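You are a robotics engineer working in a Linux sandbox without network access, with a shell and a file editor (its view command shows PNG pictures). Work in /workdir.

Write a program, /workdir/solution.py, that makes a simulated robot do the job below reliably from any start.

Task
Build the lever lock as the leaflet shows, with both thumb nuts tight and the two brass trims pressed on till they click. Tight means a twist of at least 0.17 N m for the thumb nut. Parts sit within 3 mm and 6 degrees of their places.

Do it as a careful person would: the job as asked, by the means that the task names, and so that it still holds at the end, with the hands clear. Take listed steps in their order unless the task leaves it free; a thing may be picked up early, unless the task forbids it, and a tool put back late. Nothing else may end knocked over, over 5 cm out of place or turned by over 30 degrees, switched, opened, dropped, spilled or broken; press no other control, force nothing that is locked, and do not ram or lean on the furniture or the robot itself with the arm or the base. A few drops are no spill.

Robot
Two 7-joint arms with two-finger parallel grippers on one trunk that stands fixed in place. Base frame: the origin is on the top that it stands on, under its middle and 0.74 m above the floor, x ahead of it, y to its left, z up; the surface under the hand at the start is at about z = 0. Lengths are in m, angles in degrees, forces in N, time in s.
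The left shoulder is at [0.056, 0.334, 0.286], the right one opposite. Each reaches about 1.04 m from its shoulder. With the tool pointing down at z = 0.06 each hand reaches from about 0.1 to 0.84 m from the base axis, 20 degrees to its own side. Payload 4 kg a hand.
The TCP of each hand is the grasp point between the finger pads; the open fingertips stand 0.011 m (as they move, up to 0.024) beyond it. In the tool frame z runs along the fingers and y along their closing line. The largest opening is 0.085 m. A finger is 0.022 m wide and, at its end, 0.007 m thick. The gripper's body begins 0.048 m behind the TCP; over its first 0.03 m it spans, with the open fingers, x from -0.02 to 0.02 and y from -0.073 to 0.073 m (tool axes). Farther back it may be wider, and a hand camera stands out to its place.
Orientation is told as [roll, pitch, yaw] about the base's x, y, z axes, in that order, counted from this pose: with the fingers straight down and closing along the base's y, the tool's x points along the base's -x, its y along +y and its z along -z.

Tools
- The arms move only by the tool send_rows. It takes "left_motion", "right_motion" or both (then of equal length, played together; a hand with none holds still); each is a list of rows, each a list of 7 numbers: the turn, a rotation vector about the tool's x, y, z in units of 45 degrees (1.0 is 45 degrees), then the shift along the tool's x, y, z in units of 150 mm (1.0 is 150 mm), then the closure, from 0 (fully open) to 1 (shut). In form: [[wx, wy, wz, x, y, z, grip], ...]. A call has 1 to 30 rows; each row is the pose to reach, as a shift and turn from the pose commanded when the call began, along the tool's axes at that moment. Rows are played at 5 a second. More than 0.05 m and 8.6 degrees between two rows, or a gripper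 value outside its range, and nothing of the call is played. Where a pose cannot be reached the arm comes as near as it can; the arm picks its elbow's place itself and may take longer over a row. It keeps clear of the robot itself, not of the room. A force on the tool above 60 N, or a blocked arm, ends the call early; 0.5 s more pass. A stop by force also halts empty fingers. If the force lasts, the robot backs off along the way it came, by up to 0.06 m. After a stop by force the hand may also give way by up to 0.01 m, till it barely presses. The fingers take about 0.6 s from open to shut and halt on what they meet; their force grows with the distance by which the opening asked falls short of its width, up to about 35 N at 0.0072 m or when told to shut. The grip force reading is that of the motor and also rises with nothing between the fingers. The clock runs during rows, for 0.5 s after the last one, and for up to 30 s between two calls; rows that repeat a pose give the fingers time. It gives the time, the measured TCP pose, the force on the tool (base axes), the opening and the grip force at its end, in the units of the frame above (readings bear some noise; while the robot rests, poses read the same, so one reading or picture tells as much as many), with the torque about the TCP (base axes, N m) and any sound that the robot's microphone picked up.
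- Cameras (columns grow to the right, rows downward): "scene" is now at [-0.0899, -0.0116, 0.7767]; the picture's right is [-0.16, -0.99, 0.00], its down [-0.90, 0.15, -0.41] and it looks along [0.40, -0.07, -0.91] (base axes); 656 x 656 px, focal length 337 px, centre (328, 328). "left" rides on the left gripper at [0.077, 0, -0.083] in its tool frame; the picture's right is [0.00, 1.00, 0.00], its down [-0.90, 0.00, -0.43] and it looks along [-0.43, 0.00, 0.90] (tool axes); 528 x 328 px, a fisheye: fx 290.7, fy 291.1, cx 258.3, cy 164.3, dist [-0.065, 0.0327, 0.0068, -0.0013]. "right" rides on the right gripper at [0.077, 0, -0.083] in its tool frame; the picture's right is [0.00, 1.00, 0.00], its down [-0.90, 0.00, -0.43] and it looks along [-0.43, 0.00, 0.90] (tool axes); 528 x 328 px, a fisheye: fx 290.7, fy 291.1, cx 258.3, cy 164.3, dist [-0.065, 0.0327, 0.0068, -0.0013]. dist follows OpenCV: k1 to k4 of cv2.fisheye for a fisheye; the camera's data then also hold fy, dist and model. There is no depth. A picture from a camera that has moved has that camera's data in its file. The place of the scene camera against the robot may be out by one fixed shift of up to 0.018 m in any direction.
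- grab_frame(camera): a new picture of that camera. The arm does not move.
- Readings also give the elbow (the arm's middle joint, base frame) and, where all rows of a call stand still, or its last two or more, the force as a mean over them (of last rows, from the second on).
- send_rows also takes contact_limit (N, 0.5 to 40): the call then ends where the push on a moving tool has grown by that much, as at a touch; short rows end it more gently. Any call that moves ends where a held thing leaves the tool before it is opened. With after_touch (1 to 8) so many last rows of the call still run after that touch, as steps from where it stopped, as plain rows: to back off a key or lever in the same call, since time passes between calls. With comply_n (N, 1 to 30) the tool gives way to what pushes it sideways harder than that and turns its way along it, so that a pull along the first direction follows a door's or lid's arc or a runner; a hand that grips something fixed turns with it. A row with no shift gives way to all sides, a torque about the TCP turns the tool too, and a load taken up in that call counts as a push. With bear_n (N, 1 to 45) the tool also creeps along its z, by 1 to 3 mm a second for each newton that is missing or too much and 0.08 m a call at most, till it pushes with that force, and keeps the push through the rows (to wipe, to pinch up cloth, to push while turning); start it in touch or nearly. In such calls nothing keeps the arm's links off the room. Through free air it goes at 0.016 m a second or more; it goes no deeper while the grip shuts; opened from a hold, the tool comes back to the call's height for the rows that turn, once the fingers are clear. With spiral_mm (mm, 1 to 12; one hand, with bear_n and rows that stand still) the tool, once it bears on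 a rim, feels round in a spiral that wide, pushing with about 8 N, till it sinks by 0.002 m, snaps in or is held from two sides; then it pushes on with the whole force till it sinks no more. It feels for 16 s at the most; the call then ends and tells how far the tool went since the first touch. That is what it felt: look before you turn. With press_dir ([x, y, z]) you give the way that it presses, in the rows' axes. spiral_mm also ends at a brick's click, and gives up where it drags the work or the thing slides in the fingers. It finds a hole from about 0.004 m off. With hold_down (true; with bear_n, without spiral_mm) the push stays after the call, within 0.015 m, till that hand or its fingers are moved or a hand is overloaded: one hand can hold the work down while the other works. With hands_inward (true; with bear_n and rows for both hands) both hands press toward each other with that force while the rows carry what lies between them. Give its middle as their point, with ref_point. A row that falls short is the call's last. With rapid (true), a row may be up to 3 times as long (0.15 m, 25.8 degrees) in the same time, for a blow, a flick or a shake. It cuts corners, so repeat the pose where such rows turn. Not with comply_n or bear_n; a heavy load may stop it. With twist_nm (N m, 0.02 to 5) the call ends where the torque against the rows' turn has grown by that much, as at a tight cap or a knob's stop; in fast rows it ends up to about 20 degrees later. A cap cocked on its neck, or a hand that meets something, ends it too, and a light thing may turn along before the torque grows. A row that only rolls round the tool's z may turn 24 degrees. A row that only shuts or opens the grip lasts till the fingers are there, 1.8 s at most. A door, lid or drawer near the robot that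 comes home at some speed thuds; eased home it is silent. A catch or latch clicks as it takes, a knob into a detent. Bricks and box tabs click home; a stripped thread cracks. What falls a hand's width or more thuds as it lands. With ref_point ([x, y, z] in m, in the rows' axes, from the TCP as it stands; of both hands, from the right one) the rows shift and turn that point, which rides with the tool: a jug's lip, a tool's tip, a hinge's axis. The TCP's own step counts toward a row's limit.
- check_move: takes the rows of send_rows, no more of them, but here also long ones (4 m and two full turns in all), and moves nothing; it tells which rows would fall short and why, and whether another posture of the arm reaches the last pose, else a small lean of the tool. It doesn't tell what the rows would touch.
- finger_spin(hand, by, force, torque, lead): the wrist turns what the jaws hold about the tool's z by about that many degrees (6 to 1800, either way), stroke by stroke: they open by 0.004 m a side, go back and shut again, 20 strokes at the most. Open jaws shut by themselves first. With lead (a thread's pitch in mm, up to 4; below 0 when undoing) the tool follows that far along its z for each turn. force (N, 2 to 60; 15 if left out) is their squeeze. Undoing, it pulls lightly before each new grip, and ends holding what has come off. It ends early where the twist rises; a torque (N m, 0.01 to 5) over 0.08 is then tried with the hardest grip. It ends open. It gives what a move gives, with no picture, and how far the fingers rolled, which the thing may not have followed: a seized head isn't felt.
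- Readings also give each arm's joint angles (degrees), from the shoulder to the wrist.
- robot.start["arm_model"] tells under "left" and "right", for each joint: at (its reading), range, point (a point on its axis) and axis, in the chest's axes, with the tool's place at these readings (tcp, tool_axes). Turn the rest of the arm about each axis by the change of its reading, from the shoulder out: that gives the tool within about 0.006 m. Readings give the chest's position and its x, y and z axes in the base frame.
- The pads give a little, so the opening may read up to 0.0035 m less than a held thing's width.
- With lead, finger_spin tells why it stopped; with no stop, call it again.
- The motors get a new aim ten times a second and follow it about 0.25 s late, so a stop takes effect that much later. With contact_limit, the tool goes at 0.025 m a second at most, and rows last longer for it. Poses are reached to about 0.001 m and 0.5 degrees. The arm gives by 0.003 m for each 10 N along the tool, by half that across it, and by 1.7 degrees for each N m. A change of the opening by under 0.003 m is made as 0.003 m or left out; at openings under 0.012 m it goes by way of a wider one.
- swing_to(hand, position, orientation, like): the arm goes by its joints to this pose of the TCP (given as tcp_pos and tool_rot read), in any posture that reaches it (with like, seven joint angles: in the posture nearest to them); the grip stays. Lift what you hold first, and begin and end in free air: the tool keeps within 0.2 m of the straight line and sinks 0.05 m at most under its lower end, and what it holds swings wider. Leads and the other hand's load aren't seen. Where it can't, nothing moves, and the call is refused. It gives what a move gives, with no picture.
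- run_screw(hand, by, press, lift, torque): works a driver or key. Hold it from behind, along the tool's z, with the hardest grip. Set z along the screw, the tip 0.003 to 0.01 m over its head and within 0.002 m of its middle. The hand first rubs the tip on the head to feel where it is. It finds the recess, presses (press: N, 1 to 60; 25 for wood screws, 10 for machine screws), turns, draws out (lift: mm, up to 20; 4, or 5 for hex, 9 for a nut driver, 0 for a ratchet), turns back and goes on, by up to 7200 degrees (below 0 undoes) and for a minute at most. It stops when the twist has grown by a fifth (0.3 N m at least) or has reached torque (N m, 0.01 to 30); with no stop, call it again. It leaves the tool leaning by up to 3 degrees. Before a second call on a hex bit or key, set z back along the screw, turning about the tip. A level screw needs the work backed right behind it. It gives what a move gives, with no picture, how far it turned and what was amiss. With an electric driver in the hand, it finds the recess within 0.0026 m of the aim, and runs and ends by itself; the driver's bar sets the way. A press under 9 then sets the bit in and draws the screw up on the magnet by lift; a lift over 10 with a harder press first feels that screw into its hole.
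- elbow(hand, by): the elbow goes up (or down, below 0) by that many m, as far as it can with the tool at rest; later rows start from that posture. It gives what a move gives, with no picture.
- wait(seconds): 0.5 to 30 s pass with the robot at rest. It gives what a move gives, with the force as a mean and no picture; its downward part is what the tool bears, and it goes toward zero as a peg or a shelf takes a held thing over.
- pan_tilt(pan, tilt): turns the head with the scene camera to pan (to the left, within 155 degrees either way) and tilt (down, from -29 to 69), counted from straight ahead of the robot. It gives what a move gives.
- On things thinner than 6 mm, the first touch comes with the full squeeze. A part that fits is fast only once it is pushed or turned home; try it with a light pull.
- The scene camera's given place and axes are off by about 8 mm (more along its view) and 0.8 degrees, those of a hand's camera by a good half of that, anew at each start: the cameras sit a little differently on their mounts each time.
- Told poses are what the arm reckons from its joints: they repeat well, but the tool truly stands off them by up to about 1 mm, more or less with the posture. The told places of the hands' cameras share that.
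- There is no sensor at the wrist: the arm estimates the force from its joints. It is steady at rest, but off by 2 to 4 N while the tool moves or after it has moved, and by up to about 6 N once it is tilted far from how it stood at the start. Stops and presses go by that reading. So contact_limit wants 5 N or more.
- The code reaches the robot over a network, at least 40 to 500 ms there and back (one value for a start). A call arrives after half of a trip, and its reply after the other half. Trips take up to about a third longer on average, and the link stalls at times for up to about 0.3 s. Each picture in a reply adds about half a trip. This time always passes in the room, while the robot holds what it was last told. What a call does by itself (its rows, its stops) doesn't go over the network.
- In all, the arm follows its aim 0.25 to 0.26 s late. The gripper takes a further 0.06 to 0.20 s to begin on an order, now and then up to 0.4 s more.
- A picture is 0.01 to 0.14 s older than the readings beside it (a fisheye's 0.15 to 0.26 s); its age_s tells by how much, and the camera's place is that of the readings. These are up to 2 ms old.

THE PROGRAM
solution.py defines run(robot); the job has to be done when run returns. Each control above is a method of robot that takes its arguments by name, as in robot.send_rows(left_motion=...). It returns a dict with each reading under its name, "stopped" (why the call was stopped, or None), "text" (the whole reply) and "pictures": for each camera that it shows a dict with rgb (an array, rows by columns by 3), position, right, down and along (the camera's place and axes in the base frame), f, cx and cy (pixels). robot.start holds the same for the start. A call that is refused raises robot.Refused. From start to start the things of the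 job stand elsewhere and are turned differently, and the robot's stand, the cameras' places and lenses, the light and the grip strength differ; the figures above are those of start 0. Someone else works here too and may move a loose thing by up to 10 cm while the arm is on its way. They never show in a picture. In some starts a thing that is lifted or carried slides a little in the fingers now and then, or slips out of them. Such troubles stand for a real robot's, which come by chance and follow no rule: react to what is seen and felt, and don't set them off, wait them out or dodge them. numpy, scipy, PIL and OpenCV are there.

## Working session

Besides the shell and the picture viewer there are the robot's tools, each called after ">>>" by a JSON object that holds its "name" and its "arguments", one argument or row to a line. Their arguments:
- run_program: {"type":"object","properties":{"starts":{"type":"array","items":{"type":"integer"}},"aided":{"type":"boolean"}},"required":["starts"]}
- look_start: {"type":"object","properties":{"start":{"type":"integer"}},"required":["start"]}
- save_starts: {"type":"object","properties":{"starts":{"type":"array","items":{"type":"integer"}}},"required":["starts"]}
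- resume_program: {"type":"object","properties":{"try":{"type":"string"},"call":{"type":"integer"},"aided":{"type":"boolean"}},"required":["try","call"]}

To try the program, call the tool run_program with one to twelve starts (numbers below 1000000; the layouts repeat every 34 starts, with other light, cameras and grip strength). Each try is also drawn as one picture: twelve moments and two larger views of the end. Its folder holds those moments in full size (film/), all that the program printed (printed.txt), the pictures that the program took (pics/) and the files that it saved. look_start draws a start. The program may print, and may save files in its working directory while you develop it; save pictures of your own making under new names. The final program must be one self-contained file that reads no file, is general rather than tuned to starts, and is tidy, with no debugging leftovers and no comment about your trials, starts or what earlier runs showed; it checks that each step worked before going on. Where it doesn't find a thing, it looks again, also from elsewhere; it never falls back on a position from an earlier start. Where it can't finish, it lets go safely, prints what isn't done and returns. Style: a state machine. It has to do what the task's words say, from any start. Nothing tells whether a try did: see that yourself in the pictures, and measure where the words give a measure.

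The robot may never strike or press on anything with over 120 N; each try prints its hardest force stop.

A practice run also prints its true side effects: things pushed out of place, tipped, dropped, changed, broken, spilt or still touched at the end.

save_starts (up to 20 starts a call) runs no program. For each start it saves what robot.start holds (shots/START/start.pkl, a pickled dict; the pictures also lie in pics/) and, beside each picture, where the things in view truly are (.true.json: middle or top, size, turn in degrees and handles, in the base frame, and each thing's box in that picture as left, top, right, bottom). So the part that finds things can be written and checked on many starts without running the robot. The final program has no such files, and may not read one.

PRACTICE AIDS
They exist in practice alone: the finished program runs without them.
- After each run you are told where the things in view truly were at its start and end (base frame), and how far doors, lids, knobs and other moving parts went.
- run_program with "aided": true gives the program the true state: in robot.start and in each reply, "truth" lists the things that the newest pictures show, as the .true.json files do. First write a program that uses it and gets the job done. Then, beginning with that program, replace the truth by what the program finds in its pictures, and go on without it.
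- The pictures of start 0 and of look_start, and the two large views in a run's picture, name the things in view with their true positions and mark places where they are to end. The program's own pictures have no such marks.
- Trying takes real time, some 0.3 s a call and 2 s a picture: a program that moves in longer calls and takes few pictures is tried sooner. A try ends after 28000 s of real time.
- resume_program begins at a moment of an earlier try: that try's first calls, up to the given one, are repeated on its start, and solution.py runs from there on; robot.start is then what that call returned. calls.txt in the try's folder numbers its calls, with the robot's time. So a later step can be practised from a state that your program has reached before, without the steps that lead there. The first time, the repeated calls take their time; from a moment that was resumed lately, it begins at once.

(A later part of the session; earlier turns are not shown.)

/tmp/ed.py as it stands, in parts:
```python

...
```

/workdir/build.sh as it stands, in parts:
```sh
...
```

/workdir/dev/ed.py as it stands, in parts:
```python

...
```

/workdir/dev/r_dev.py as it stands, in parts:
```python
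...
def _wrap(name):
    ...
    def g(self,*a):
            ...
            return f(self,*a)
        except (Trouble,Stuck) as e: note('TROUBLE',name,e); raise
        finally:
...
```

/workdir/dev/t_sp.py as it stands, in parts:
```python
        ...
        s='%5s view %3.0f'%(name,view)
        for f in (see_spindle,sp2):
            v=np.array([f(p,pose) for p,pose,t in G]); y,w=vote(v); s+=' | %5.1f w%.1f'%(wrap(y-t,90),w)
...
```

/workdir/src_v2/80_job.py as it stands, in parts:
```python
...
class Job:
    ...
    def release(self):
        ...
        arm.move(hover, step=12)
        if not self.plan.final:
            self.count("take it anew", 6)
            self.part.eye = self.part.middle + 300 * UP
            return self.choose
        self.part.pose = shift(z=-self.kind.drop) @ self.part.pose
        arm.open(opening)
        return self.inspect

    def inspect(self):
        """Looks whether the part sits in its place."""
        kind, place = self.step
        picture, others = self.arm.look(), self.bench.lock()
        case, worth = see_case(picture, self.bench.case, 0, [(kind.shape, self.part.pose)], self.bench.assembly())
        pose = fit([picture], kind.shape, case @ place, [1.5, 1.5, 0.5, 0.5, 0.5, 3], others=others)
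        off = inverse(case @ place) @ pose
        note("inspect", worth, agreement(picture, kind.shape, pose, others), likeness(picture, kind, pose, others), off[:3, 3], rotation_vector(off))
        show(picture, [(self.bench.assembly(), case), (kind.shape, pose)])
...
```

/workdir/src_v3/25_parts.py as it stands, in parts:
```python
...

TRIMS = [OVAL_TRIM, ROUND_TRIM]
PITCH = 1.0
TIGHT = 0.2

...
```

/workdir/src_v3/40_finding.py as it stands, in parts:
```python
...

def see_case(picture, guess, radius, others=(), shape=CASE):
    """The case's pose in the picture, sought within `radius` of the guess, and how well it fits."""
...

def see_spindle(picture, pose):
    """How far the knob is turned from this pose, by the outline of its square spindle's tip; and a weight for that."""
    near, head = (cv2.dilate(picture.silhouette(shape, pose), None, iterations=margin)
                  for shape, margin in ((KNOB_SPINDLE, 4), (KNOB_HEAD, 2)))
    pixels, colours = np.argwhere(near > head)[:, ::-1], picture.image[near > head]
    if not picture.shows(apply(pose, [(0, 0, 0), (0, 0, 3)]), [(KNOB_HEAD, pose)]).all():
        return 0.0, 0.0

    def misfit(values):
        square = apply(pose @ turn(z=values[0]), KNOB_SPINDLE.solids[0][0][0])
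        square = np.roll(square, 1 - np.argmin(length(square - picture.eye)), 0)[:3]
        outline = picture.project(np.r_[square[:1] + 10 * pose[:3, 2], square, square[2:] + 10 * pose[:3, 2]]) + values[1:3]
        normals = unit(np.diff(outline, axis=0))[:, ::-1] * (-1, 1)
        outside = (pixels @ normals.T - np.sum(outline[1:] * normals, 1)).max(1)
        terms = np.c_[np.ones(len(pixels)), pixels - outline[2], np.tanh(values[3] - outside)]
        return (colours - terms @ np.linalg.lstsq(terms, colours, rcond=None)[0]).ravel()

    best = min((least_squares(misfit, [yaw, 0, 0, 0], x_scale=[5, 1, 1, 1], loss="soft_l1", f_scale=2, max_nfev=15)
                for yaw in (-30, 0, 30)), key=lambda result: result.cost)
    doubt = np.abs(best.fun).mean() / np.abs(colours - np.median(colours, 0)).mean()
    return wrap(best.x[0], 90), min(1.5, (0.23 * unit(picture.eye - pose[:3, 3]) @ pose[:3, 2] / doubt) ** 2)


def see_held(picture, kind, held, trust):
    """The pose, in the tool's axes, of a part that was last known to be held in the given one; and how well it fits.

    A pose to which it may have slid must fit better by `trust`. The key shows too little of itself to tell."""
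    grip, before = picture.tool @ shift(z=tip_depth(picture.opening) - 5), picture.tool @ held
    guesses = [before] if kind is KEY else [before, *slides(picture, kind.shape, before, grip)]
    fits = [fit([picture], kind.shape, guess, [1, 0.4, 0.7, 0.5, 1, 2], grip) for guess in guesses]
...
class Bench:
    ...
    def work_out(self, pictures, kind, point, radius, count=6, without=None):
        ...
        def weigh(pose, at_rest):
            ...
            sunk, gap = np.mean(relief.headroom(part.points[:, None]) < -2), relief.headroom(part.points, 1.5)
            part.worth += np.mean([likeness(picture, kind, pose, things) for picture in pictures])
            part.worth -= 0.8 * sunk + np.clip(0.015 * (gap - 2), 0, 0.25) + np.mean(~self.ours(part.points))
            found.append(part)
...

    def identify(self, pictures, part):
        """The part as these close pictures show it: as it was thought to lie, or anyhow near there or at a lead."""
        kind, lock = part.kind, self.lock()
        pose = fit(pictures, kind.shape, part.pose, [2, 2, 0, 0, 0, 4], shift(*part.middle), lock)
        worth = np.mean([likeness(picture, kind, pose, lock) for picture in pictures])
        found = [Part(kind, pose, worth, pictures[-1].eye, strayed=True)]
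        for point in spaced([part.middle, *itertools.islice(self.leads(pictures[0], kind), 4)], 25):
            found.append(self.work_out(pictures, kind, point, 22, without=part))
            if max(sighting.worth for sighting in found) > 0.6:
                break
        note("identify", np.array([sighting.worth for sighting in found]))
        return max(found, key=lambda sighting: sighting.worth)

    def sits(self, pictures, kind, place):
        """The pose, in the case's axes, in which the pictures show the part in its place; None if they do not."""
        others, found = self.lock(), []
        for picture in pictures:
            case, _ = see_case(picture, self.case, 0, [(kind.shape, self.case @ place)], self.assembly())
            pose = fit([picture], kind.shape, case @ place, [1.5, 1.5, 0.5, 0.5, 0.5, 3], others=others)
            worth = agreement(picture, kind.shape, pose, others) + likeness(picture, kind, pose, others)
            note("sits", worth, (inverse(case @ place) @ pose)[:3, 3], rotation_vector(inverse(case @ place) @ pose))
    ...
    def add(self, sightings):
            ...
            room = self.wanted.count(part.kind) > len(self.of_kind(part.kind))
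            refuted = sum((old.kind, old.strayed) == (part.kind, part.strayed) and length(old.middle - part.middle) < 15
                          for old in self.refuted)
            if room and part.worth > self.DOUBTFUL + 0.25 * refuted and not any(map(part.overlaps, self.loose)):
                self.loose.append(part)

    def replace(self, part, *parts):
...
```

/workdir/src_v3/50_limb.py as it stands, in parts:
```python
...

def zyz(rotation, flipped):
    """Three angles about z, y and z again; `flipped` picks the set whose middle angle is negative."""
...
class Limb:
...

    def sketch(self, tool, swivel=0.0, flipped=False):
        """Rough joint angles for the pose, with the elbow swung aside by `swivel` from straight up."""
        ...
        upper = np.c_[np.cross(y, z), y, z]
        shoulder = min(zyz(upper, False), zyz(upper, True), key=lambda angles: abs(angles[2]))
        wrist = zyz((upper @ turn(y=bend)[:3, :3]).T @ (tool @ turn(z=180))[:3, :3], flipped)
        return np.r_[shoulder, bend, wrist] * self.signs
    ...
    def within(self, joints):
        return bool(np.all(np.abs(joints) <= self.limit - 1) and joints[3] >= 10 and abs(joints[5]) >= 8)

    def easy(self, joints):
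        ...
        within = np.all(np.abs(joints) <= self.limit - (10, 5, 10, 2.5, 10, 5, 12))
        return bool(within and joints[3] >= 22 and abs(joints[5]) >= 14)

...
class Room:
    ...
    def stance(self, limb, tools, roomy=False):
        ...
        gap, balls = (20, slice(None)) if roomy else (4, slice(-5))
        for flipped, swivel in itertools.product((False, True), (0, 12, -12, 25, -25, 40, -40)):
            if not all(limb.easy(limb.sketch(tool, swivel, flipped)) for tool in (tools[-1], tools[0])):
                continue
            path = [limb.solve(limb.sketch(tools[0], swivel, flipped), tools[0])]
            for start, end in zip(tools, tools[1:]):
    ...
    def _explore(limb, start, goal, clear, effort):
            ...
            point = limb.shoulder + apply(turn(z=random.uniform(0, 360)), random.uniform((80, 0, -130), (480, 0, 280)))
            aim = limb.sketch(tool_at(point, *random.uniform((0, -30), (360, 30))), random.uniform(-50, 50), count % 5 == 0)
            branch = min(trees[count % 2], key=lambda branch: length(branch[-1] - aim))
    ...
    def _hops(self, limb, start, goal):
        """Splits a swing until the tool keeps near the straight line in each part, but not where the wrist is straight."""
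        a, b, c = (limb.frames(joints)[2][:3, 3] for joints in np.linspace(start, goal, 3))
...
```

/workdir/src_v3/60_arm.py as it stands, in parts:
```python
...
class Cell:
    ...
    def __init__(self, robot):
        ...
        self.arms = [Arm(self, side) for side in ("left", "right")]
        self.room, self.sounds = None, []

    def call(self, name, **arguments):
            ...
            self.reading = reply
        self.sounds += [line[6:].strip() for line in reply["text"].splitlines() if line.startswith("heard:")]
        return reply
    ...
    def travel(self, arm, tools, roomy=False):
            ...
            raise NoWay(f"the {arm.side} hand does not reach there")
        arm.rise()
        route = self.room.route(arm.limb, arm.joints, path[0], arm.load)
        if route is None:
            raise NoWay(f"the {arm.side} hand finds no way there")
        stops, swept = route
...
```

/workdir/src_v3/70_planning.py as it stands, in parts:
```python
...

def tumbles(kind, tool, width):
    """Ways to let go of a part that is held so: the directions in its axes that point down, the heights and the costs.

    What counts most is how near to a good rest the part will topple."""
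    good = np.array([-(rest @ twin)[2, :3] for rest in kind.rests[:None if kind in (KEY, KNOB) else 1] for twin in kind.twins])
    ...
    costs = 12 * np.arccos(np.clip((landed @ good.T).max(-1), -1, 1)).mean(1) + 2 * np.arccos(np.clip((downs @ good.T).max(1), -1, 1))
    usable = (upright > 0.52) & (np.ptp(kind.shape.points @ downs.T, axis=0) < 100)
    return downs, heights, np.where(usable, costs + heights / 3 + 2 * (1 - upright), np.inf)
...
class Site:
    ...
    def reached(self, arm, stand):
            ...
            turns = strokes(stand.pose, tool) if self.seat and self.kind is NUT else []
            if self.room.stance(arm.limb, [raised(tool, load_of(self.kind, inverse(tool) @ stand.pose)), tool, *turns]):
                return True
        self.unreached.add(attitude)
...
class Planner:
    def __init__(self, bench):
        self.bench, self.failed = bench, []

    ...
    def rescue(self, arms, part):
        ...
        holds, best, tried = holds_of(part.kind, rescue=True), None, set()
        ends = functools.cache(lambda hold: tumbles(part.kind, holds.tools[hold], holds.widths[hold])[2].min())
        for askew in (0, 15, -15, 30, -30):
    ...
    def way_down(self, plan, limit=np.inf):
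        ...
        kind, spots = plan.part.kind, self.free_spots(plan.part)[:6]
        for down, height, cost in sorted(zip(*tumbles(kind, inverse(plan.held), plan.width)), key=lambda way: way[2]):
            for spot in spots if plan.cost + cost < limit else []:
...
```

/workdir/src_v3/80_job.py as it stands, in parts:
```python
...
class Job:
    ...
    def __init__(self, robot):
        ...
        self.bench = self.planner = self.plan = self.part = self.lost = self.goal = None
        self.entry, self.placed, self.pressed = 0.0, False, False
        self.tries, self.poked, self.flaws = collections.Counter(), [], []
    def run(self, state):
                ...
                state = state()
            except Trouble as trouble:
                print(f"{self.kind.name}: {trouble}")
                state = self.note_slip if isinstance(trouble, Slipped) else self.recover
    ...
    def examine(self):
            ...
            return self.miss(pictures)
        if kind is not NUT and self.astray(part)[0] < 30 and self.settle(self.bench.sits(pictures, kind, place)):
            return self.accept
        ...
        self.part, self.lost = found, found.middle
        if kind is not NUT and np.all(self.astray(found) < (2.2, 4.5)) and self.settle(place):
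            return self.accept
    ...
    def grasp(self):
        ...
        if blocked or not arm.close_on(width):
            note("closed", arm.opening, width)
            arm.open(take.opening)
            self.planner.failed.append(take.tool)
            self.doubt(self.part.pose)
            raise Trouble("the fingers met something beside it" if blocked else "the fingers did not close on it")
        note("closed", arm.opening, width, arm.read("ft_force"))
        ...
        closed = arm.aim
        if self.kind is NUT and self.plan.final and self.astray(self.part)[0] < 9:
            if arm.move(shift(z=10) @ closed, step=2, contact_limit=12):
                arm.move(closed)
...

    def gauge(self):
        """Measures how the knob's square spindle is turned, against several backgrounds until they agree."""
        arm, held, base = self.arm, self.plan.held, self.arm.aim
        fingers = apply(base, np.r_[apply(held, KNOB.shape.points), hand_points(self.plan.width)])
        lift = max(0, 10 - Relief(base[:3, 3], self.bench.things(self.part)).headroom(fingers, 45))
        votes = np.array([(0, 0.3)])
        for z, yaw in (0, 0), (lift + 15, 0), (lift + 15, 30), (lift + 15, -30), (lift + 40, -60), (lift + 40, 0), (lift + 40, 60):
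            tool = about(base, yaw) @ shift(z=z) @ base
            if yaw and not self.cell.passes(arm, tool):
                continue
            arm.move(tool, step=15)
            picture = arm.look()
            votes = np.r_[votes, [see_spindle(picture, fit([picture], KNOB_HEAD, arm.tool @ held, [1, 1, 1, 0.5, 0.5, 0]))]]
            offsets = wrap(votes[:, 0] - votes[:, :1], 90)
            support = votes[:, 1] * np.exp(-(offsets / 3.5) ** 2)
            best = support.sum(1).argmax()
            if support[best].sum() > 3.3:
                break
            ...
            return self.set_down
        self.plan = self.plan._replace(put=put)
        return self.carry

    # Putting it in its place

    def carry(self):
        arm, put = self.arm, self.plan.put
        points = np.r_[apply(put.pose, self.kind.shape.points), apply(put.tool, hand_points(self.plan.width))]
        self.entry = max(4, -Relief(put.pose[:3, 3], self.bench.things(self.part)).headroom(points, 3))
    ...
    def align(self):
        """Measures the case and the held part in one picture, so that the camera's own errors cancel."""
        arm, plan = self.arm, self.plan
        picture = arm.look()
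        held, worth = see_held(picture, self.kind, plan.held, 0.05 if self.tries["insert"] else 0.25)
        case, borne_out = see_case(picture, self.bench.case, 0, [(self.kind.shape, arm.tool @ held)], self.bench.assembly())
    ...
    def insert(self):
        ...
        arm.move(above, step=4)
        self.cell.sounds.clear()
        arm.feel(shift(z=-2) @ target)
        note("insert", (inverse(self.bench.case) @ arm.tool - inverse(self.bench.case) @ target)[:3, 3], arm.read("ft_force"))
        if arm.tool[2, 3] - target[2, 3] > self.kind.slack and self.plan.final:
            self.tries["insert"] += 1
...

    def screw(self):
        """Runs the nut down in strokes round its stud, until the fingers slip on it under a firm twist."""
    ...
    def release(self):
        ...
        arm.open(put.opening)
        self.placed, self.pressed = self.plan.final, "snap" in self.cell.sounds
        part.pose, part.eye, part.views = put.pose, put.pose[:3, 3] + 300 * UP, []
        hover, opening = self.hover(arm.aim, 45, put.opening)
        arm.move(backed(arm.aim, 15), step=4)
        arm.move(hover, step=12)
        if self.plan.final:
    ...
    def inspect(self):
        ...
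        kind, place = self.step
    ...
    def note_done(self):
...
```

```bash
cd /workdir && cat > /tmp/e1.py <<'EOF'
exec(open('/workdir/dev/ed.py').read())
# 1. no flipped wrist
sub(50,'''    def sketch(self, tool, swivel=0.0, flipped=False):''','''    def sketch(self, tool, swivel=0.0):''')
sub(50,'''(tool @ turn(z=180))[:3, :3], flipped)''','''(tool @ turn(z=180))[:3, :3])''')
sub(50,'''def zyz(rotation, flipped):''','''def zyz(rotation, flipped=False):''')
sub(50,'''min(zyz(upper, False), zyz(upper, True), key''','''min(zyz(upper), zyz(upper, flipped=True), key''')
sub(50,'''joints[3] >= 10 and abs(joints[5]) >= 8)''','''joints[3] >= 10 and joints[5] >= 10)''')
sub(50,'''joints[3] >= 22 and abs(joints[5]) >= 14)''','''joints[3] >= 22 and joints[5] >= 14)''')
sub(50,'''        for flipped, swivel in itertools.product((False, True), (0, 12, -12, 25, -25, 40, -40)):
            if not all(limb.easy(limb.sketch(tool, swivel, flipped)) for tool in (tools[-1], tools[0])):
                continue
            path = [limb.solve(limb.sketch(tools[0], swivel, flipped), tools[0])]''','''        for swivel in 0, 12, -12, 25, -25, 40, -40:
            if not all(limb.easy(limb.sketch(tool, swivel)) for tool in (tools[-1], tools[0])):
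                continue
            path = [limb.solve(limb.sketch(tools[0], swivel), tools[0])]''')
sub(50,''', random.uniform(-50, 50), count % 5 == 0)''',''', random.uniform(-50, 50))''')
cut(50,'''        """Splits a swing until''',None,'''        """Splits a swing until the tool keeps near the straight line in each part."""
        middle = (start + goal) / 2
        a, b, c = (limb.frames(joints)[2][:3, 3] for joints in (start, middle, goal))
        if length(b - (a + c) / 2) < 120 and b[2] > min(a[2], c[2]) - 25:
            return [goal]
        return self._hops(limb, start, middle) + self._hops(limb, middle, goal)
''')
# 2. reach along the way out
sub(70,'''            if self.room.stance(arm.limb, [raised(tool, load_of(self.kind, inverse(tool) @ stand.pose)), tool, *turns]):
                return True''','''            over = [backed(tool, 45)] * (abs(tool[2, 1]) > 0.05)
            top = raised([*over, tool][0], load_of(self.kind, inverse(tool) @ stand.pose))
            if self.room.stance(arm.limb, [top, *over, tool, *turns]):
                return True''')
sub(80,'''            self.planner.failed.append(take.tool)
''','')
sub(80,'''        if self.arm.gripped:
            return self.set_down
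        self.back_off()''','''        self.planner.failed.append((self.plan.put if self.arm.gripped else self.plan.take).tool)
        if self.arm.gripped:
            return self.set_down
        self.back_off()''')
EOF
python /tmp/e1.py && grep -n flipped src/*.py; OMP_NUM_THREADS=1 timeout 560 python dev/t_sp.py
```

```text
src/50_limb.py:34:def zyz(rotation, flipped=False):
src/50_limb.py:35:    """Three angles about z, y and z again; `flipped` picks the set whose middle angle is negative."""
src/50_limb.py:36:    r, sign = rotation, -1 if flipped else 1
src/50_limb.py:84:        shoulder = min(zyz(upper), zyz(upper, flipped=True), key=lambda angles: abs(angles[2]))
  1.0 view  37 |   0.3 w2.4 |  -2.3 w4.4 [-2 -6 -2 -1 -6] [1.5 0.4 1.1 1.5 0.2]
  1.1 view  37 |   0.2 w1.9 |  -0.8 w7.4 [-1 -1 -1 -1  0] [1.5 1.5 1.5 1.5 1.5]
  3.0 view -35 |  -1.2 w7.4 |  -1.0 w7.4 [ 0 -2 -1 -1 -1] [1.5 1.5 1.5 1.5 1.5]
  3.1 view  43 |   0.2 w6.4 |   0.2 w7.3 [-1  1  1  0  0] [1.5 1.5 1.5 1.5 1.5]
  3.2 view  20 |   1.8 w5.9 |   0.6 w7.4 [1 0 0 1 1] [1.5 1.5 1.5 1.5 1.5]
  6.0 view -43 |   0.4 w4.4 |   0.5 w3.2 [-1  0  4  4  7] [1.5 0.9 0.3 1.5 0.9]
  6.1 view -42 |  -0.7 w6.7 |  -0.9 w7.6 [-1 -1 -1  0 -1] [1.5 1.5 1.5 1.5 1.5]
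  6.2 view  34 |  -0.9 w5.6 |  -2.0 w6.8 [-1 -2 -2 -3 -3] [1.5 1.5 1.5 1.2 1.5]
 11.0 view -45 |  -1.3 w0.5 |  -2.8 w0.9 [  0  -7  -3  -4 -11] [0.2 0.3 0.2 0.3 0.1]
 11.1 view  34 |   0.3 w4.2 |  -2.4 w4.1 [-2  2  1 -4 -4] [1.5 1.5 1.5 1.  1.5]
 11.2 view  35 |  -0.8 w5.6 |  -0.9 w6.9 [-2 -1 -1  1 -2] [1.5 1.5 1.5 1.5 1.5]
 12.0 view  36 |   1.4 w2.0 |  -2.1 w3.5 [ 0 -2  0 -6 -4] [0.4 1.  1.5 0.2 1.2]
 12.1 view  29 |   1.0 w2.4 |   0.2 w4.9 [ 0 -1  2 -2  0] [0.9 1.4 1.5 0.2 1.3]
 12.2 view -20 |   0.4 w6.4 |   0.4 w7.2 [1 0 1 0 0] [1.5 1.5 1.5 1.4 1.5]
 18.0 view -38 |   0.3 w1.5 |  -3.1 w2.8 [-3 -4  6 -2 -3] [1.  0.6 0.3 0.2 1.1]
 18.1 view -40 |   0.9 w6.5 |   1.7 w7.3 [3 1 1 1 2] [1.5 1.5 1.5 1.5 1.5]
 18.2 view -21 |  -1.8 w6.0 |  -1.7 w5.8 [-2 -1  1 -3 -3] [1.5 1.5 0.9 1.5 1.5]
 25.0 view -33 |   1.2 w5.7 |   1.3 w6.1 [ 1  3  1 -1  2] [1.5 1.5 1.5 1.5 0.9]
 25.1 view -43 |  -0.1 w6.6 |  -0.1 w7.2 [ 1 -1  1 -1  0] [1.5 1.5 1.5 1.5 1.5]
 25.2 view  -2 |   2.2 w5.2 |   2.4 w5.2 [-6  2  3  3  2] [1.5 1.5 0.8 1.5 1.5]
 28.0 view -36 |  -0.8 w0.8 |   0.0 w1.5 [ 3 -6 -1  0 29] [0.7 0.1 1.  0.2 0.2]
  138 view -14 |  -1.0 w2.8 |  -1.3 w3.6 [-1 -1 -4] [1.5 1.5 0.7]
  139 view -40 |   1.2 w4.5 |   1.7 w4.4 [2 1 1] [1.5 1.5 1.5]
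  141 view -43 |   0.3 w1.1 |  -2.5 w2.8 [-3 -2 -3 -2  0  1  7] [1.5 0.3 0.2 0.7 0.4 0.1 0.1]
  144 view -45 |  -1.4 w3.2 |  -1.3 w6.7 [-3  0 -1 -2  1 -2 -5] [1.3 1.  0.7 1.5 1.5 1.3 0.3]
  145 view  -8 |  -5.0 w2.6 |   4.0 w4.2 [4 4 1 5] [1.5 1.1 1.  1.2]
  146 view -44 |   0.6 w3.4 |  -0.6 w5.5 [-2  3 -2 -1  3  1 -1] [1.1 1.5 1.3 1.4 0.2 1.5 0.2]
  150 view -35 |   0.7 w2.4 |   2.1 w2.9 [ 5  0  1 -5 -3  6  2] [0.8 0.2 0.8 0.3 0.2 0.7 1.5]
  152 view -42 |   0.8 w4.5 |  -0.4 w3.4 [-1 -3  2] [1.5 1.5 1.5]
  174 view -44 |   1.0 w4.4 |  -1.7 w5.9 [-1 -1 -2 -2] [1.5 1.5 1.5 1.5]
  189 view  15 |  13.8 w4.7 |   5.4 w5.2 [5 5 8 4 7] [1.1 1.1 1.1 1.5 1.5]
  190 view  36 |   0.3 w2.5 |  -0.4 w3.4 [ 1  0 -1] [0.5 1.5 1.5]
  192 view  44 |  -1.2 w3.9 |  -0.6 w4.2 [ 0  0 -3] [1.5 1.5 1.5]
```

```bash
cd /workdir && cat > /tmp/e2.py <<'EOF'
exec(open('/workdir/dev/ed.py').read())
cut(40,'''def see_spindle(picture, pose):''','''def see_held(''','''def see_spindle(picture, pose):
    """How far the knob is turned from this pose, by the outline of its square spindle's tip; and a weight for that.

    The spindle mirrors its surroundings, so it is fitted both in one colour and in one for each face in sight."""
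    near, head = (cv2.dilate(picture.silhouette(shape, pose), None, iterations=margin)
                  for shape, margin in ((KNOB_SPINDLE, 4), (KNOB_HEAD, 2)))
    pixels, colours, axis = np.argwhere(near > head)[:, ::-1], picture.image[near > head], pose[:3, 2]
    if not picture.shows(apply(pose, [(0, 0, 0), (0, 0, 3)]), [(KNOB_HEAD, pose)]).all():
        return 0.0, 0.0

    def misfit(values, faces):
        tip = apply(pose @ turn(z=values[0]), KNOB_SPINDLE.solids[0][0][0])
        tip = np.roll(tip, 1 - np.argmin(length(tip - picture.eye)), 0)[:3]
        corners = picture.project(np.r_[tip[:1] + 10 * axis, tip, tip[:0:-1] + 10 * axis]) + values[1:3]
        normals = unit(corners[1:] - corners[[0, 1, 2, 3, 2]])[:, ::-1] * (-1, 1)
        beyond = pixels @ normals.T - np.sum(corners[1:] * normals, 1)
        body = 1 + np.tanh(values[3] - beyond[:, :4].max(1))
        terms = np.c_[np.ones(len(pixels)), pixels - corners[2], body, body * np.tanh(beyond[:, 4])][:, :3 + faces]
        return (colours - terms @ np.linalg.lstsq(terms, colours, rcond=None)[0]).ravel()

    solve = functools.partial(least_squares, misfit, x_scale=[5, 1, 1, 1], loss="soft_l1", f_scale=2, max_nfev=15)
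    plain, faced = (min((solve([yaw, 0, 0, 0], args=[faces]) for yaw in (-30, -8, 8, 30)), key=lambda result: result.cost)
                    for faces in (1, 2))
    doubt = np.abs([plain.fun, faced.fun]).mean() / np.abs(colours - np.median(colours, 0)).mean()
    weight = min(1.5, (0.23 * unit(picture.eye - pose[:3, 3]) @ axis / doubt) ** 2)
    return wrap(plain.x[0] + wrap(faced.x[0] - plain.x[0], 90) / 2, 90), weight


''')
EOF
python /tmp/e2.py && sed -i 's/for f in (see_spindle,sp2):/for f in (see_spindle,):/' dev/t_sp.py && OMP_NUM_THREADS=1 timeout 560 python dev/t_sp.py
```

```text
  1.0 view  37 |  -0.9 w3.6 [-1 -3 -2  1 -3] [1.5 0.3 1.  1.2 0.2]
  1.1 view  37 |  -0.3 w3.3 [ 0  0 17  0  9] [1.4 0.9 0.6 1.  0.6]
  3.0 view -35 |  -1.1 w7.5 [-1 -2 -1 -1 -1] [1.5 1.5 1.5 1.5 1.5]
  3.1 view  43 |   0.2 w7.0 [-1  1  1  0  0] [1.5 1.5 1.1 1.5 1.5]
  3.2 view  20 |   1.5 w6.9 [1 1 3 2 1] [1.5 1.5 1.5 1.5 1.5]
  6.0 view -43 |   0.8 w4.1 [0 0 0 2 4] [1.5 0.9 0.2 1.5 0.7]
  6.1 view -42 |  -0.8 w7.5 [-1 -1 -1  0 -1] [1.5 1.5 1.3 1.5 1.5]
  6.2 view  34 |  -1.4 w6.7 [-1 -1 -1 -1 -3] [1.5 1.5 1.5 1.  1.5]
 11.0 view -45 |  -1.9 w0.5 [ 21  -4 -11 -23  -1] [0.2 0.2 0.2 0.2 0.1]
 11.1 view  34 |  -0.3 w5.2 [-1  2  0 -3 -2] [1.5 1.5 1.5 0.3 1.2]
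 11.2 view  35 |  -0.8 w5.6 [-2  0 14  0 -2] [1.5 1.5 0.9 1.5 1.5]
 12.0 view  36 |  -0.1 w2.6 [ 1  0  1 -3 -1] [0.4 0.6 1.3 0.2 0.5]
 12.1 view  29 |   0.6 w3.4 [ 0  0  1 -2  1] [0.7 1.  0.9 0.2 0.8]
 12.2 view -20 |   0.3 w6.9 [1 0 0 0 1] [1.5 1.5 1.5 1.  1.5]
 18.0 view -38 |  -1.5 w1.9 [-1 -2  3  0 -3] [0.9 0.4 0.2 0.1 0.6]
 18.1 view -40 |   1.3 w6.7 [2 1 1 1 1] [1.5 1.5 0.8 1.5 1.5]
 18.2 view -21 |  -1.9 w6.0 [-2 -1  0 -3 -2] [1.5 1.5 0.5 1.5 1.5]
 25.0 view -33 |   1.2 w6.1 [ 1  3  1 -1  2] [1.5 1.5 1.5 1.3 0.9]
 25.1 view -43 |  -0.2 w7.0 [ 1 -1  1 -1  0] [1.5 1.5 1.2 1.5 1.5]
 25.2 view  -2 |   2.3 w5.2 [-5  2  3  2  2] [1.5 1.5 0.8 1.5 1.5]
 28.0 view -36 |  -0.5 w1.1 [ 3 -5 -1 -1 30] [0.6 0.1 0.7 0.2 0.2]
  138 view -14 |  -1.1 w3.3 [-1 -1 -2] [1.5 1.3 0.4]
  139 view -40 |   1.4 w4.5 [2 1 1] [1.5 1.5 1.5]
  141 view -43 |  -0.7 w1.8 [ -1  -3 -12  -1   0 -11   1] [0.8 0.3 0.2 0.3 0.4 0.1 0.1]
  144 view -45 |  -1.5 w4.7 [-3 -1 -2 -1  1 -3 -4] [0.9 0.8 0.4 0.9 1.4 0.8 0.2]
  145 view  -8 |  -0.7 w3.4 [ 0 -2 -4  1] [1.5 1.1 0.9 1. ]
  146 view -44 |   0.3 w4.4 [-4  2  0  0 25  1 -1] [0.5 1.  1.  0.9 0.2 1.3 0.2]
  150 view -35 |   1.1 w2.8 [ 3 -2 -4 -3 -1  4  1] [0.7 0.2 0.8 0.2 0.2 0.7 1.5]
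  152 view -42 |   0.3 w4.3 [ 0 -1  2] [1.5 1.5 1.5]
  174 view -44 |  -0.4 w5.6 [ 0  0 -1 -1] [1.5 1.5 1.1 1.5]
  189 view  15 |   9.7 w5.1 [ 9 10 11  9 10] [0.8 0.8 0.7 1.5 1.5]
  190 view  36 |  -0.0 w3.3 [1 0 0] [0.4 1.5 1.5]
  192 view  44 |  -1.0 w4.4 [-1  0 -2] [1.5 1.5 1.4]
```

```bash
cd /workdir && cat > /tmp/e3.py <<'EOF'
exec(open('/workdir/dev/ed.py').read())
# nut
sub(40,'''def see_case(picture, guess, radius''','''def mottling(picture, pose):
    """How unevenly the top of a nut in this pose is lit; 0 if that face is not in sight."""
    points = np.concatenate([np.c_[arc(0, 0, radius), np.full(36, 13)] for radius in np.linspace(5, 9.2, 7)])
    points = points[picture.shows(apply(pose, points), [(NUT.shape, pose)])]
    if len(points) < 100:
        return 0.0
    light = np.log(picture.sample(picture.project(apply(pose, points))).mean(1) + 20)
    x, y, _ = points.T
    terms = np.c_[np.ones(len(x)), x, y, x * x - y * y, x * y]
    return np.std(light - terms @ np.linalg.lstsq(terms, light, rcond=None)[0])


def evidence(pictures, kind, pose, others):
    """How well the pictures bear out a part in this pose. Either way up a nut has much the same outline, but its top is plain."""
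    worth = np.mean([likeness(picture, kind, pose, others) for picture in pictures])
    if kind is NUT and len(pictures) > 1 and tilt_of(pose) < 45:
        worth -= np.interp(max(mottling(picture, pose) for picture in pictures), (0.012, 0.035), (0, 0.25))
    return worth


def see_case(picture, guess, radius''')
sub(40,'''            part.worth += np.mean([likeness(picture, kind, pose, things) for picture in pictures])
''','''            part.worth += evidence(pictures, kind, pose, things)
''')
cut(40,'''    def identify(self, pictures, part):''','''    def sits(''','''    def identify(self, pictures, part):
        """The part as these close pictures show it: as it was thought to lie, or anyhow near there or at a lead.

        The key stands only in a hole, and then shows so little that it is taken to be there until the fingers miss it."""
        kind, pose, lock = part.kind, part.pose, self.lock()
        if kind is KEY and tilt_of(pose) < 45:
            for hole in self.case @ dict(STEPS)[KEY], *(board.pose @ KEY_STAND for board in self.of_kind(KEY_BOARD)):
                if length((hole - pose)[:2, 3]) < 12 and not self.refutals(standing := Part(KEY, hole, strayed=True)):
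                    return standing
            pose = level(pose, pose[2, 3]) @ KEY.rests[0]
        pose = fit(pictures, kind.shape, pose, [2, 2, 0, 0, 0, 4], shift(*apply(pose, kind.middle)), lock)
        found = [Part(kind, pose, evidence(pictures, kind, pose, lock), pictures[-1].eye, strayed=True)]
        for point in spaced([part.middle, *itertools.islice(self.leads(pictures[0], kind), 4)], 25):
            found.append(self.work_out(pictures, kind, point, 22, without=part))
            if max(sighting.worth for sighting in found) > (0.8 if kind is KEY else 0.65):
                break
        note("identify", np.array([sighting.worth for sighting in found]))
        return max(found, key=lambda sighting: sighting.worth - 0.15 * self.refutals(sighting))

''')
sub(40,'''            refuted = sum((old.kind, old.strayed) == (part.kind, part.strayed) and length(old.middle - part.middle) < 15
                          for old in self.refuted)
            if room and part.worth > self.DOUBTFUL + 0.25 * refuted and not any(map(part.overlaps, self.loose)):
                self.loose.append(part)
''','''            if room and part.worth > self.DOUBTFUL + 0.25 * self.refutals(part) and not any(map(part.overlaps, self.loose)):
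                self.loose.append(part)

    def refutals(self, part):
        """How often a sighting like this one has proved false."""
        return sum((old.kind, old.strayed) == (part.kind, part.strayed) and length(old.middle - part.middle) < 15
                   for old in self.refuted)
''')
sub(25,'''TRIMS = [OVAL_TRIM, ROUND_TRIM]
''','''TRIMS = [OVAL_TRIM, ROUND_TRIM]
FELT = [NUT, KEY]
''')
sub(80,'''        if kind is not NUT and self.astray(part)[0] < 30 and self.settle(self.bench.sits(pictures, kind, place)):''',
'''        near = length((part.middle - apply(self.bench.case @ place, kind.middle))[:2]) < 30
        if kind not in FELT and near and self.settle(self.bench.sits(pictures, kind, place)):''')
sub(80,'''        if kind is not NUT and np.all(self.astray(found) < (2.2, 4.5))''','''        if kind not in FELT and np.all(self.astray(found) < (2.2, 4.5))''')
sub(80,'''            note("closed", arm.opening, width)
            arm.open(take.opening)
''','''            note("closed", arm.opening, width)
            if arm.opening < 2:
                self.bench.refute(self.part)
            arm.open(take.opening)
''')
sub(80,'''        if self.kind is NUT and self.plan.final and self.astray(self.part)[0] < 9:
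            if arm.move(''','''        if self.kind in FELT and self.plan.final and self.astray(self.part)[0] < 9:
            if self.kind is KEY:
                return self.release
            if arm.move(''')
sub(80,'''        """Looks whether the part sits in its place. A nut that came tight and a trim that clicked do."""
        kind, place = self.step
        if self.settle(place if kind is NUT or self.pressed and kind in TRIMS else self.bench.sits([self.arm.look()], kind, place)):
''','''        """Looks whether the part sits in its place. A nut that came tight, a trim that clicked and a key that went down do."""
        kind, place = self.step
        if self.settle(place if kind in FELT or self.pressed else self.bench.sits([self.arm.look()], kind, place)):
''')
sub(80,'''self.placed, self.pressed = self.plan.final, "snap" in self.cell.sounds''','''self.placed, self.pressed = self.plan.final, self.kind in TRIMS and "snap" in self.cell.sounds''')
sub(80,'''        self.cell.sounds.clear()
        arm.feel(shift(z=-2) @ target)''','''        self.cell.sounds.discard("snap")
        arm.feel(shift(z=-2) @ target)''')
sub(80,'''        self.cell.sounds.clear()
        self.poked''','''        self.cell.sounds.discard("snap")
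        self.poked''')
sub(60,'''self.room, self.sounds = None, []''','''self.room, self.sounds = None, set()''')
sub(60,'''self.sounds += [line[6:].strip() for line in reply["text"].splitlines() if line.startswith("heard:")]''',
'''self.sounds.update(line[6:].strip() for line in reply["text"].splitlines() if line.startswith("heard:"))''')
sub(80,'''            arm.rise()
        print("Not done: " + ''','''            arm.rise()
        if "pop" in self.cell.sounds:
            self.flaws.append("a trim was heard to come off")
        print("Not done: " + ''')
cut(80,'''        if arm.tool[2, 3] - target[2, 3] > self.kind.slack and self.plan.final:''','''    def screw(''','''        if not self.plan.final:
            return self.release
        gap = arm.tool[2, 3] - target[2, 3]
        if gap > self.kind.slack:
            self.tries["insert"] += 1
            arm.move(shift(z=4) @ above, step=4)
            if self.tries["insert"] == len(aside):
                raise Trouble("it does not go into its place")
            return self.align
        if self.kind is NUT and gap < 3:
            arm.move(shift(z=4) @ above, step=4)
            self.plan = self.plan._replace(held=self.plan.held @ NUT.turned(x=180))
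            raise Trouble("it slides down its stud, so it is upside down")
        return self.screw if self.kind is NUT else self.release

''')
# knob
cut(80,'''    def gauge(self):''','''            picture = arm.look()
            votes =''','''    def gauge(self):
        """Measures how the knob's square spindle is turned, over the bench against several backgrounds until they agree."""
        arm, held, base = self.arm, self.plan.held, shift(z=20) @ self.plan.take.tool
        points, things = np.r_[apply(held, KNOB.shape.points), hand_points(self.plan.width)], self.bench.things(self.part)
        base = shift(z=max(0, 10 - Relief(base[:3, 3], things).headroom(apply(base, points), 45))) @ base
        if length((base - arm.aim)[:2, 3]) > 10:
            self.cell.bring(arm, [base], points, things)
        self.tries["gauge"] += 1
        votes, self.gauged = np.array([(0, 0.3)]), arm.opening
        for z, yaw in (0, 0), (15, 0), (15, 30), (15, -30), (40, -60), (40, 0), (40, 60):
            tool = about(base, yaw) @ shift(z=z) @ base
            if yaw and not self.cell.passes(arm, tool):
                continue
            arm.move(tool, step=15)
            if self.rolled():
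                return self.gauge
''')
sub(80,'''        self.plan = self.plan._replace(put=put)
        return self.carry

    # Putting''','''        self.plan = self.plan._replace(put=put)
        return self.carry

    def rolled(self):
        """Whether the knob's faceted head has rolled between the pads since it was gauged, as their opening tells."""
        return self.kind is KNOB and abs(self.arm.opening - self.gauged) > 0.25 and self.tries["gauge"] < 5

    # Putting''')
sub(80,'''        arm, plan = self.arm, self.plan
        picture = arm.look()
''','''        if self.rolled():
            return self.gauge
        arm, plan = self.arm, self.plan
        picture = arm.look()
''')
sub(80,'''self.entry, self.placed, self.pressed = 0.0, False, False''','''self.entry, self.gauged, self.placed, self.pressed = 0.0, 0.0, False, False''')
# tumbles
sub(80,'''        hover, opening = self.hover(arm.aim, 45, put.opening)
        arm.move(backed(arm.aim, 15), step=4)
''','''        if not self.plan.final and self.kind.tilt(put.pose) > 12:
            self.planner.tumbled.append(-put.pose[2, :3])
            arm.move(shift(*15 * way_out(arm.aim)[:2]) @ arm.aim, step=3)
        hover, opening = self.hover(arm.aim, 45, put.opening)
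        arm.move(backed(arm.aim, 15), step=4)
''')
sub(80,'''self.poked, self.planner.failed:''','''self.poked, self.planner.failed, self.planner.tumbled:''')
sub(70,'''        self.bench, self.failed = bench, []''','''        self.bench, self.failed, self.tumbled = bench, [], []''')
sub(70,'''def tumbles(kind, tool, width):''','''def tumbles(kind, tool, width, tried):''')
sub(70,'''    What counts most is how near to a good rest the part will topple."""''','''    What counts most is how near to a good rest the part will topple. Directions near the `tried` ones cost more."""''')
sub(70,'''    usable = (upright > 0.52)''','''    costs += 4 * sum(downs @ old > 0.96 for old in tried)
    usable = (upright > 0.52)''')
sub(70,'''holds.tools[hold], holds.widths[hold])[2].min())''','''holds.tools[hold], holds.widths[hold], self.tumbled)[2].min())''')
sub(70,'''inverse(plan.held), plan.width)), key''','''inverse(plan.held), plan.width, self.tumbled)), key''')
EOF
python /tmp/e3.py && ./build.sh dev/r_dev.py && grep -h "heard:" runs/02[67]*/text.txt | sort | uniq -c; (OMP_NUM_THREADS=1 timeout 500 python dev/t_tum.py 6 > /tmp/tum6.txt 2>&1 &) ; OMP_NUM_THREADS=1 timeout 500 python dev/t_ex2.py 6 2>&1 | tail -30; cat /tmp/tum6.txt
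```

```text
2875 /workdir/solution.py
      1 heard: pop
     28 heard: snap
      1 heard: thud
Traceback (most recent call last):
  File "/workdir/dev/t_ex2.py", line 21, in <module>
    if s==job.choose: s=s()
                        ~^^
  File "/workdir/src/80_job.py", line 166, in choose
    plan = self.planner.plan(willing, parts, goal) or (len(willing) < 2 and self.planner.plan(self.cell.arms, parts, goal))
           ~~~~~~~~~~~~~~~~~^^^^^^^^^^^^^^^^^^^^^^
  File "/workdir/src/70_planning.py", line 223, in plan
    return self.rescue(arms, first)
           ~~~~~~~~~~~^^^^^^^^^^^^^
  File "/workdir/src/70_planning.py", line 266, in rescue
    take = attitude not in tried and here.stand(arm, hold)
                                     ~~~~~~~~~~^^^^^^^^^^^
  File "/workdir/src/70_planning.py", line 167, in stand
    self.known[arm.side, hold] = next((option for option in options if self.reached(arm, option)), None)
                                 ~~~~^^^^^^^^^^^^^^^^^^^^^^^^^^^^^^^^^^^^^^^^^^^^^^^^^^^^^^^^^^^^^^^^^^^
  File "/workdir/src/70_planning.py", line 167, in <genexpr>
    self.known[arm.side, hold] = next((option for option in options if self.reached(arm, option)), None)
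                                                                       ~~~~~~~~~~~~^^^^^^^^^^^^^
  File "/workdir/src/70_planning.py", line 146, in reached
    over = [backed(tool, 45)] * (abs(tool[2, 1]) > 0.05)
           ~~~~~~~~~~~~~~~~~~~^~~~~~~~~~~~~~~~~~~~~~~~~~
TypeError: can't multiply sequence by non-int of type 'numpy.bool'
Traceback (most recent call last):
  File "/workdir/dev/t_tum.py", line 20, in <module>
    p=pl.plan(cell.arms,[part],b.case@shift(z=K.drop)@G)
  File "/workdir/src/70_planning.py", line 223, in plan
    return self.rescue(arms, first)
           ~~~~~~~~~~~^^^^^^^^^^^^^
  File "/workdir/src/70_planning.py", line 266, in rescue
    take = attitude not in tried and here.stand(arm, hold)
                                     ~~~~~~~~~~^^^^^^^^^^^
  File "/workdir/src/70_planning.py", line 167, in stand
    self.known[arm.side, hold] = next((option for option in options if self.reached(arm, option)), None)
                                 ~~~~^^^^^^^^^^^^^^^^^^^^^^^^^^^^^^^^^^^^^^^^^^^^^^^^^^^^^^^^^^^^^^^^^^^
  File "/workdir/src/70_planning.py", line 167, in <genexpr>
    self.known[arm.side, hold] = next((option for option in options if self.reached(arm, option)), None)
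                                                                       ~~~~~~~~~~~~^^^^^^^^^^^^^
  File "/workdir/src/70_planning.py", line 146, in reached
    over = [backed(tool, 45)] * (abs(tool[2, 1]) > 0.05)
           ~~~~~~~~~~~~~~~~~~~^~~~~~~~~~~~~~~~~~~~~~~~~~
TypeError: can't multiply sequence by non-int of type 'numpy.bool'
```

```bash
cd /workdir && cat > /tmp/e4.py <<'EOF'
exec(open('/workdir/dev/ed.py').read())
sub(70,'''            over = [backed(tool, 45)] * (abs(tool[2, 1]) > 0.05)
            top = raised([*over, tool][0], load_of(self.kind, inverse(tool) @ stand.pose))
            if self.room.stance(arm.limb, [top, *over, tool, *turns]):
''','''            way = [backed(tool, 45), tool] if abs(tool[2, 1]) > 0.05 else [tool]
            if self.room.stance(arm.limb, [raised(way[0], load_of(self.kind, inverse(tool) @ stand.pose)), *way, *turns]):
''')
sub(80,'''            except Trouble as trouble:
''','''            except (Trouble, ArithmeticError, LookupError, RuntimeError, ValueError, cv2.error) as trouble:
''')
EOF
python /tmp/e4.py && sed -i "s/        except (Trouble,Stuck) as e: note('TROUBLE',name,e); raise/        except (Trouble,Stuck) as e: note('TROUBLE',name,e); raise\n        except Exception: note('EXCEPTION',traceback.format_exc()); raise/" dev/r_dev.py && ./build.sh dev/r_dev.py;  (OMP_NUM_THREADS=1 timeout 560 python dev/t_tum.py 6 > /tmp/tum6.txt 2>&1 &) ; OMP_NUM_THREADS=1 timeout 560 python dev/t_ex2.py 6 2>&1 | tail -30 | cut -c1-250; cat /tmp/tum6.txt
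```

```text
2875 /workdir/solution.py
6 00 red lever here 26 3+4s approach identify [0.12 0.79] | examined 0.79 [511.07 -117.20 7.38] [-8.93 7.80 0.38] 25.59 [229.51 25.80] | plan red lever left 6.37 False 18.44 25.00 1.72 3.50 63.00 19.00
6 01 key case 97 5+4s approach identify [0.00 0.91] | examined 0.91 [262.13 -100.78 28.05] [-7.87 8.22 -0.95] 93.69 [32.96 161.17] | plan key right 5.17 False 7.73 10.00 2.44 1.00 6.80 90.00
6 02 thumb nut slip None 11+0s seek identify [-0.23 0.12 0.29 0.25 0.24] | examined 0.29 [195.18 -341.53 15.83] [51.87 -149.73 -113.73] 63.65 [207.51 63.65]
6 03 key barrel here 90 2+2s approach identify [0.24 0.90] | examined 0.90 [280.72 130.17 8.70] [-7.28 8.17 -0.30] 89.91 [220.92 124.09] | plan key barrel left 2.41 False 5.92 55.00 0.54 6.33 17.80 29.00
6 04 blue lever case 11 4+1s approach identify [0.13 0.75] | examined 0.75 [257.50 -130.23 29.06] [-8.50 7.77 0.06] 11.14 [54.89 28.46] | plan blue lever left 7.94 True 11.14 0.00 2.87 3.07 26 0.00
6 06 snib here 90 3+1s approach identify [0.25 0.66] | examined 0.66 [257.50 -10.64 13.86] [-8.50 8.36 -0.14] 89.68 [175.83 116.20] | plan snib right 5.24 False 16.37 42.00 1.41 4.77 20.00 48.00
6 07 yellow lever case 9 4+4s approach identify [0.06 0.80] | examined 0.80 [321.56 -134.03 28.30] [-8.44 7.97 -0.70] 7.22 [63.32 169.93] | plan yellow lever left 7.47 False 12.92 20.00 2.75 2.68 26.00 0.00
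6 08 oval trim bench None 6+0s seek identify [0.03 0.40 0.32] | examined 0.40 [130.64 -180.96 13.58] [-10.50 15.69 -69.31] 89.17 [160.45 157.65]
6 09 latch bolt here 179 5+2s approach identify [0.09 0.80] | examined 0.80 [313.33 116.39 8.47] [-7.67 8.39 0.47] 178.87 [195.70 179.41] | plan latch bolt left 25.99 False 9.05 55.00 1.12 6.15 8.00 124.61
6 10 sleeve case 180 8+4s approach identify [0.12 0.53 0.46 0.51 0.69] | examined 0.69 [282.69 -37.33 29.68] [-13.31 26.67 -5.32] 89.84 [134.98 89.94] | plan sleeve left 6.73 False 14.69 55.82 3.05 7.92 14.30 21.00
6 11 green lever here 0 5+1s approach identify [0.05 0.92] | examined 0.92 [437.36 -34.34 18.42] [-8.64 8.66 0.42] 0.28 [161.30 3.18] | plan green lever left 1.82 True 0.28 0.00 0.95 0.07 26 0.00
6 12 knob here 76 4+0s approach identify [0.14 0.86] | examined 0.86 [421.79 -467.72 11.65] [-8.21 7.28 -0.35] 76.00 [359.85 85.91] | plan knob left 7.46 True 56.00 20.00 4.99 1.71 36 0.00
6 13 dead bolt case 0 6+2s approach identify [0.38 0.77] | examined 0.77 [115.80 -4.59 11.91] [-8.20 7.41 -0.09] 0.00 [181.23 116.44] | plan dead bolt right 3.89 True 5.00 5.00 0.60 0.49 28 0.00
6 14 round trim bench None 5+0s approach identify [0.03 0.26 0.87] | examined 0.87 [154.69 -98.54 3.72] [-13.89 9.64 -107.04] 0.51 [145.44 6.49] | plan round trim left 0.38 True 0.51 0.00 0.37 0.01 33 0.00
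6 15 spring here 0 4+21s approach identify [-0.22 0.71] | examined 0.71 [157.95 -189.34 6.20] [-9.05 8.66 -0.80] 0.00 [173.94 33.26] | plan spring left 11.05 True 0.00 0.00 1.02 6.07 12.80 0.00
6 16 purple lever case 90 6+4s approach identify [0.09 0.72] | examined 0.72 [315.99 -41.95 35.41] [-8.01 8.05 0.41] 90.00 [52.04 94.55] | plan purple lever right 3.99 False 6.00 25.00 0.54 2.92 4.00 65.00
6 17 thumb nut bench None 14+0s seek identify [-0.21 0.41 0.41 0.38 0.23] | examined 0.41 [151.29 -91.07 11.45] [-17.57 15.74 -97.42] 89.73 [178.88 89.74]
6 18 clear plate here 0 6+2s approach identify [0.18 0.68] | examined 0.68 [212.39 -377.32 8.68] [-9.61 8.68 -0.32] 0.35 [282.72 31.30] | plan clear plate left 3.85 True 10.35 10.00 2.31 0.94 13.80 0.00
spring | 7s | 90 | l w13 6/42 c4 h0 t42>5 | l w13 5/0 c9 FINAL
latch bolt | 7s | 179 | l w8 7/55 c25 h2 t125>90 | r w16 14/55 c4 h3 t35>0 | l w8 0/0 c3 FINAL
latch bolt | 4s | 90 | l w16 6/42 c3 h0 t48>0 | l w8 0/0 c3 FINAL
latch bolt | 4s | 90 | r w16 18/55 c5 h0 t35>0 | l w8 0/0 c3 FINAL
snib | 2s | 90 | l w28 6/55 c4 h0 t33>0 | l w28 0/0 c1 FINAL
snib | 2s | 90 | r w18 2/55 c3 h0 t33>0 | l w28 0/0 c2 FINAL
snib | 3s | 90 | l w22 2/55 c4 h0 t33>0 | l w28 0/0 c1 FINAL
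follower | 3s | 180 | r w22 56/55 c10 h0 t69>0 | r w22 0/0 c0 FINAL
follower | 2s | 90 | l w22 5/55 c6 h0 t55>0 | r w22 0/0 c0 FINAL
follower | 2s | 90 | l w22 10/55 c5 h0 t55>0 | l w22 0/0 c0 FINAL
follower | 3s | 90 | l w22 10/55 c6 h0 t55>0 | l w22 0/0 c0 FINAL
follower | 2s | 90 | l w22 5/55 c6 h0 t55>0 | r w22 0/0 c0 FINAL
dead bolt | 5s | 172 | r w28 16/55 c25 h0 t107>90 | r w18 2/55 c3 h0 t55>0 | l w28 0/0 c3 FINAL
dead bolt | 3s | 90 | l w18 2/55 c3 h0 t55>0 | r w28 0/0 c3 FINAL
dead bolt | 4s | 90 | r w18 2/55 c3 h0 t55>0 | l w28 0/0 c3 FINAL
red lever | 2s | 180 | l w26 48/55 c11 h0 t77>0 | l w26 0/0 c3 FINAL
red lever | 4s | 90 | l w4 2/42 c4 h0 t48>0 | r w26 0/0 c3 FINAL
red lever | 4s | 90 | r w4 6/42 c4 h0 t48>0 | l w26 0/0 c3 FINAL
sleeve | 3s | 90 | r w14 15/56 c6 h-0 t21>0 | r w14 0/0 c1 FINAL
key barrel | 2s | 90 | r w18 6/55 c2 h0 t29>0 | r w18 0/0 c1 FINAL
key barrel | 2s | 90 | r w18 6/55 c2 h0 t29>0 | l w18 0/0 c1 FINAL
key barrel | 3s | 90 | r w18 6/55 c3 h0 t29>0 | l w18 0/0 c1 FINAL
thumb nut | 9s | 180 | r w23 48/25 c30 h0 t107>90 | l w23 8/25 c3 h0 t59>0 | r w23 0/0 c0 FINAL
thumb nut | 5s | 90 | l w23 8/25 c4 h0 t59>0 | r w23 0/0 c0 FINAL
oval trim | 2s | 90 | l w34 4/42 c4 h0 t50>0 | r w34 0/0 c3 FINAL
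oval trim | 2s | 90 | r w8 1/25 c4 h0 t65>0 | l w34 0/0 c3 FINAL
round trim | 4s | 90 | r w33 15/42 c3 h0 t34>0 | l w33 0/0 c0 FINAL
key | 2s | 90 | r w32 54/36 c20 FINAL
key | 4s | 90 | l w32 2/2 c7 h0 t90>90 | l w32 54/36 c18 FINAL
knob | 11s | 76 | r w36 57/20 c12 FINAL
knob | 21s | 180 | r w36 56/48 c13 h0 t76>76 | l w36 57/20 c10 FINAL
```

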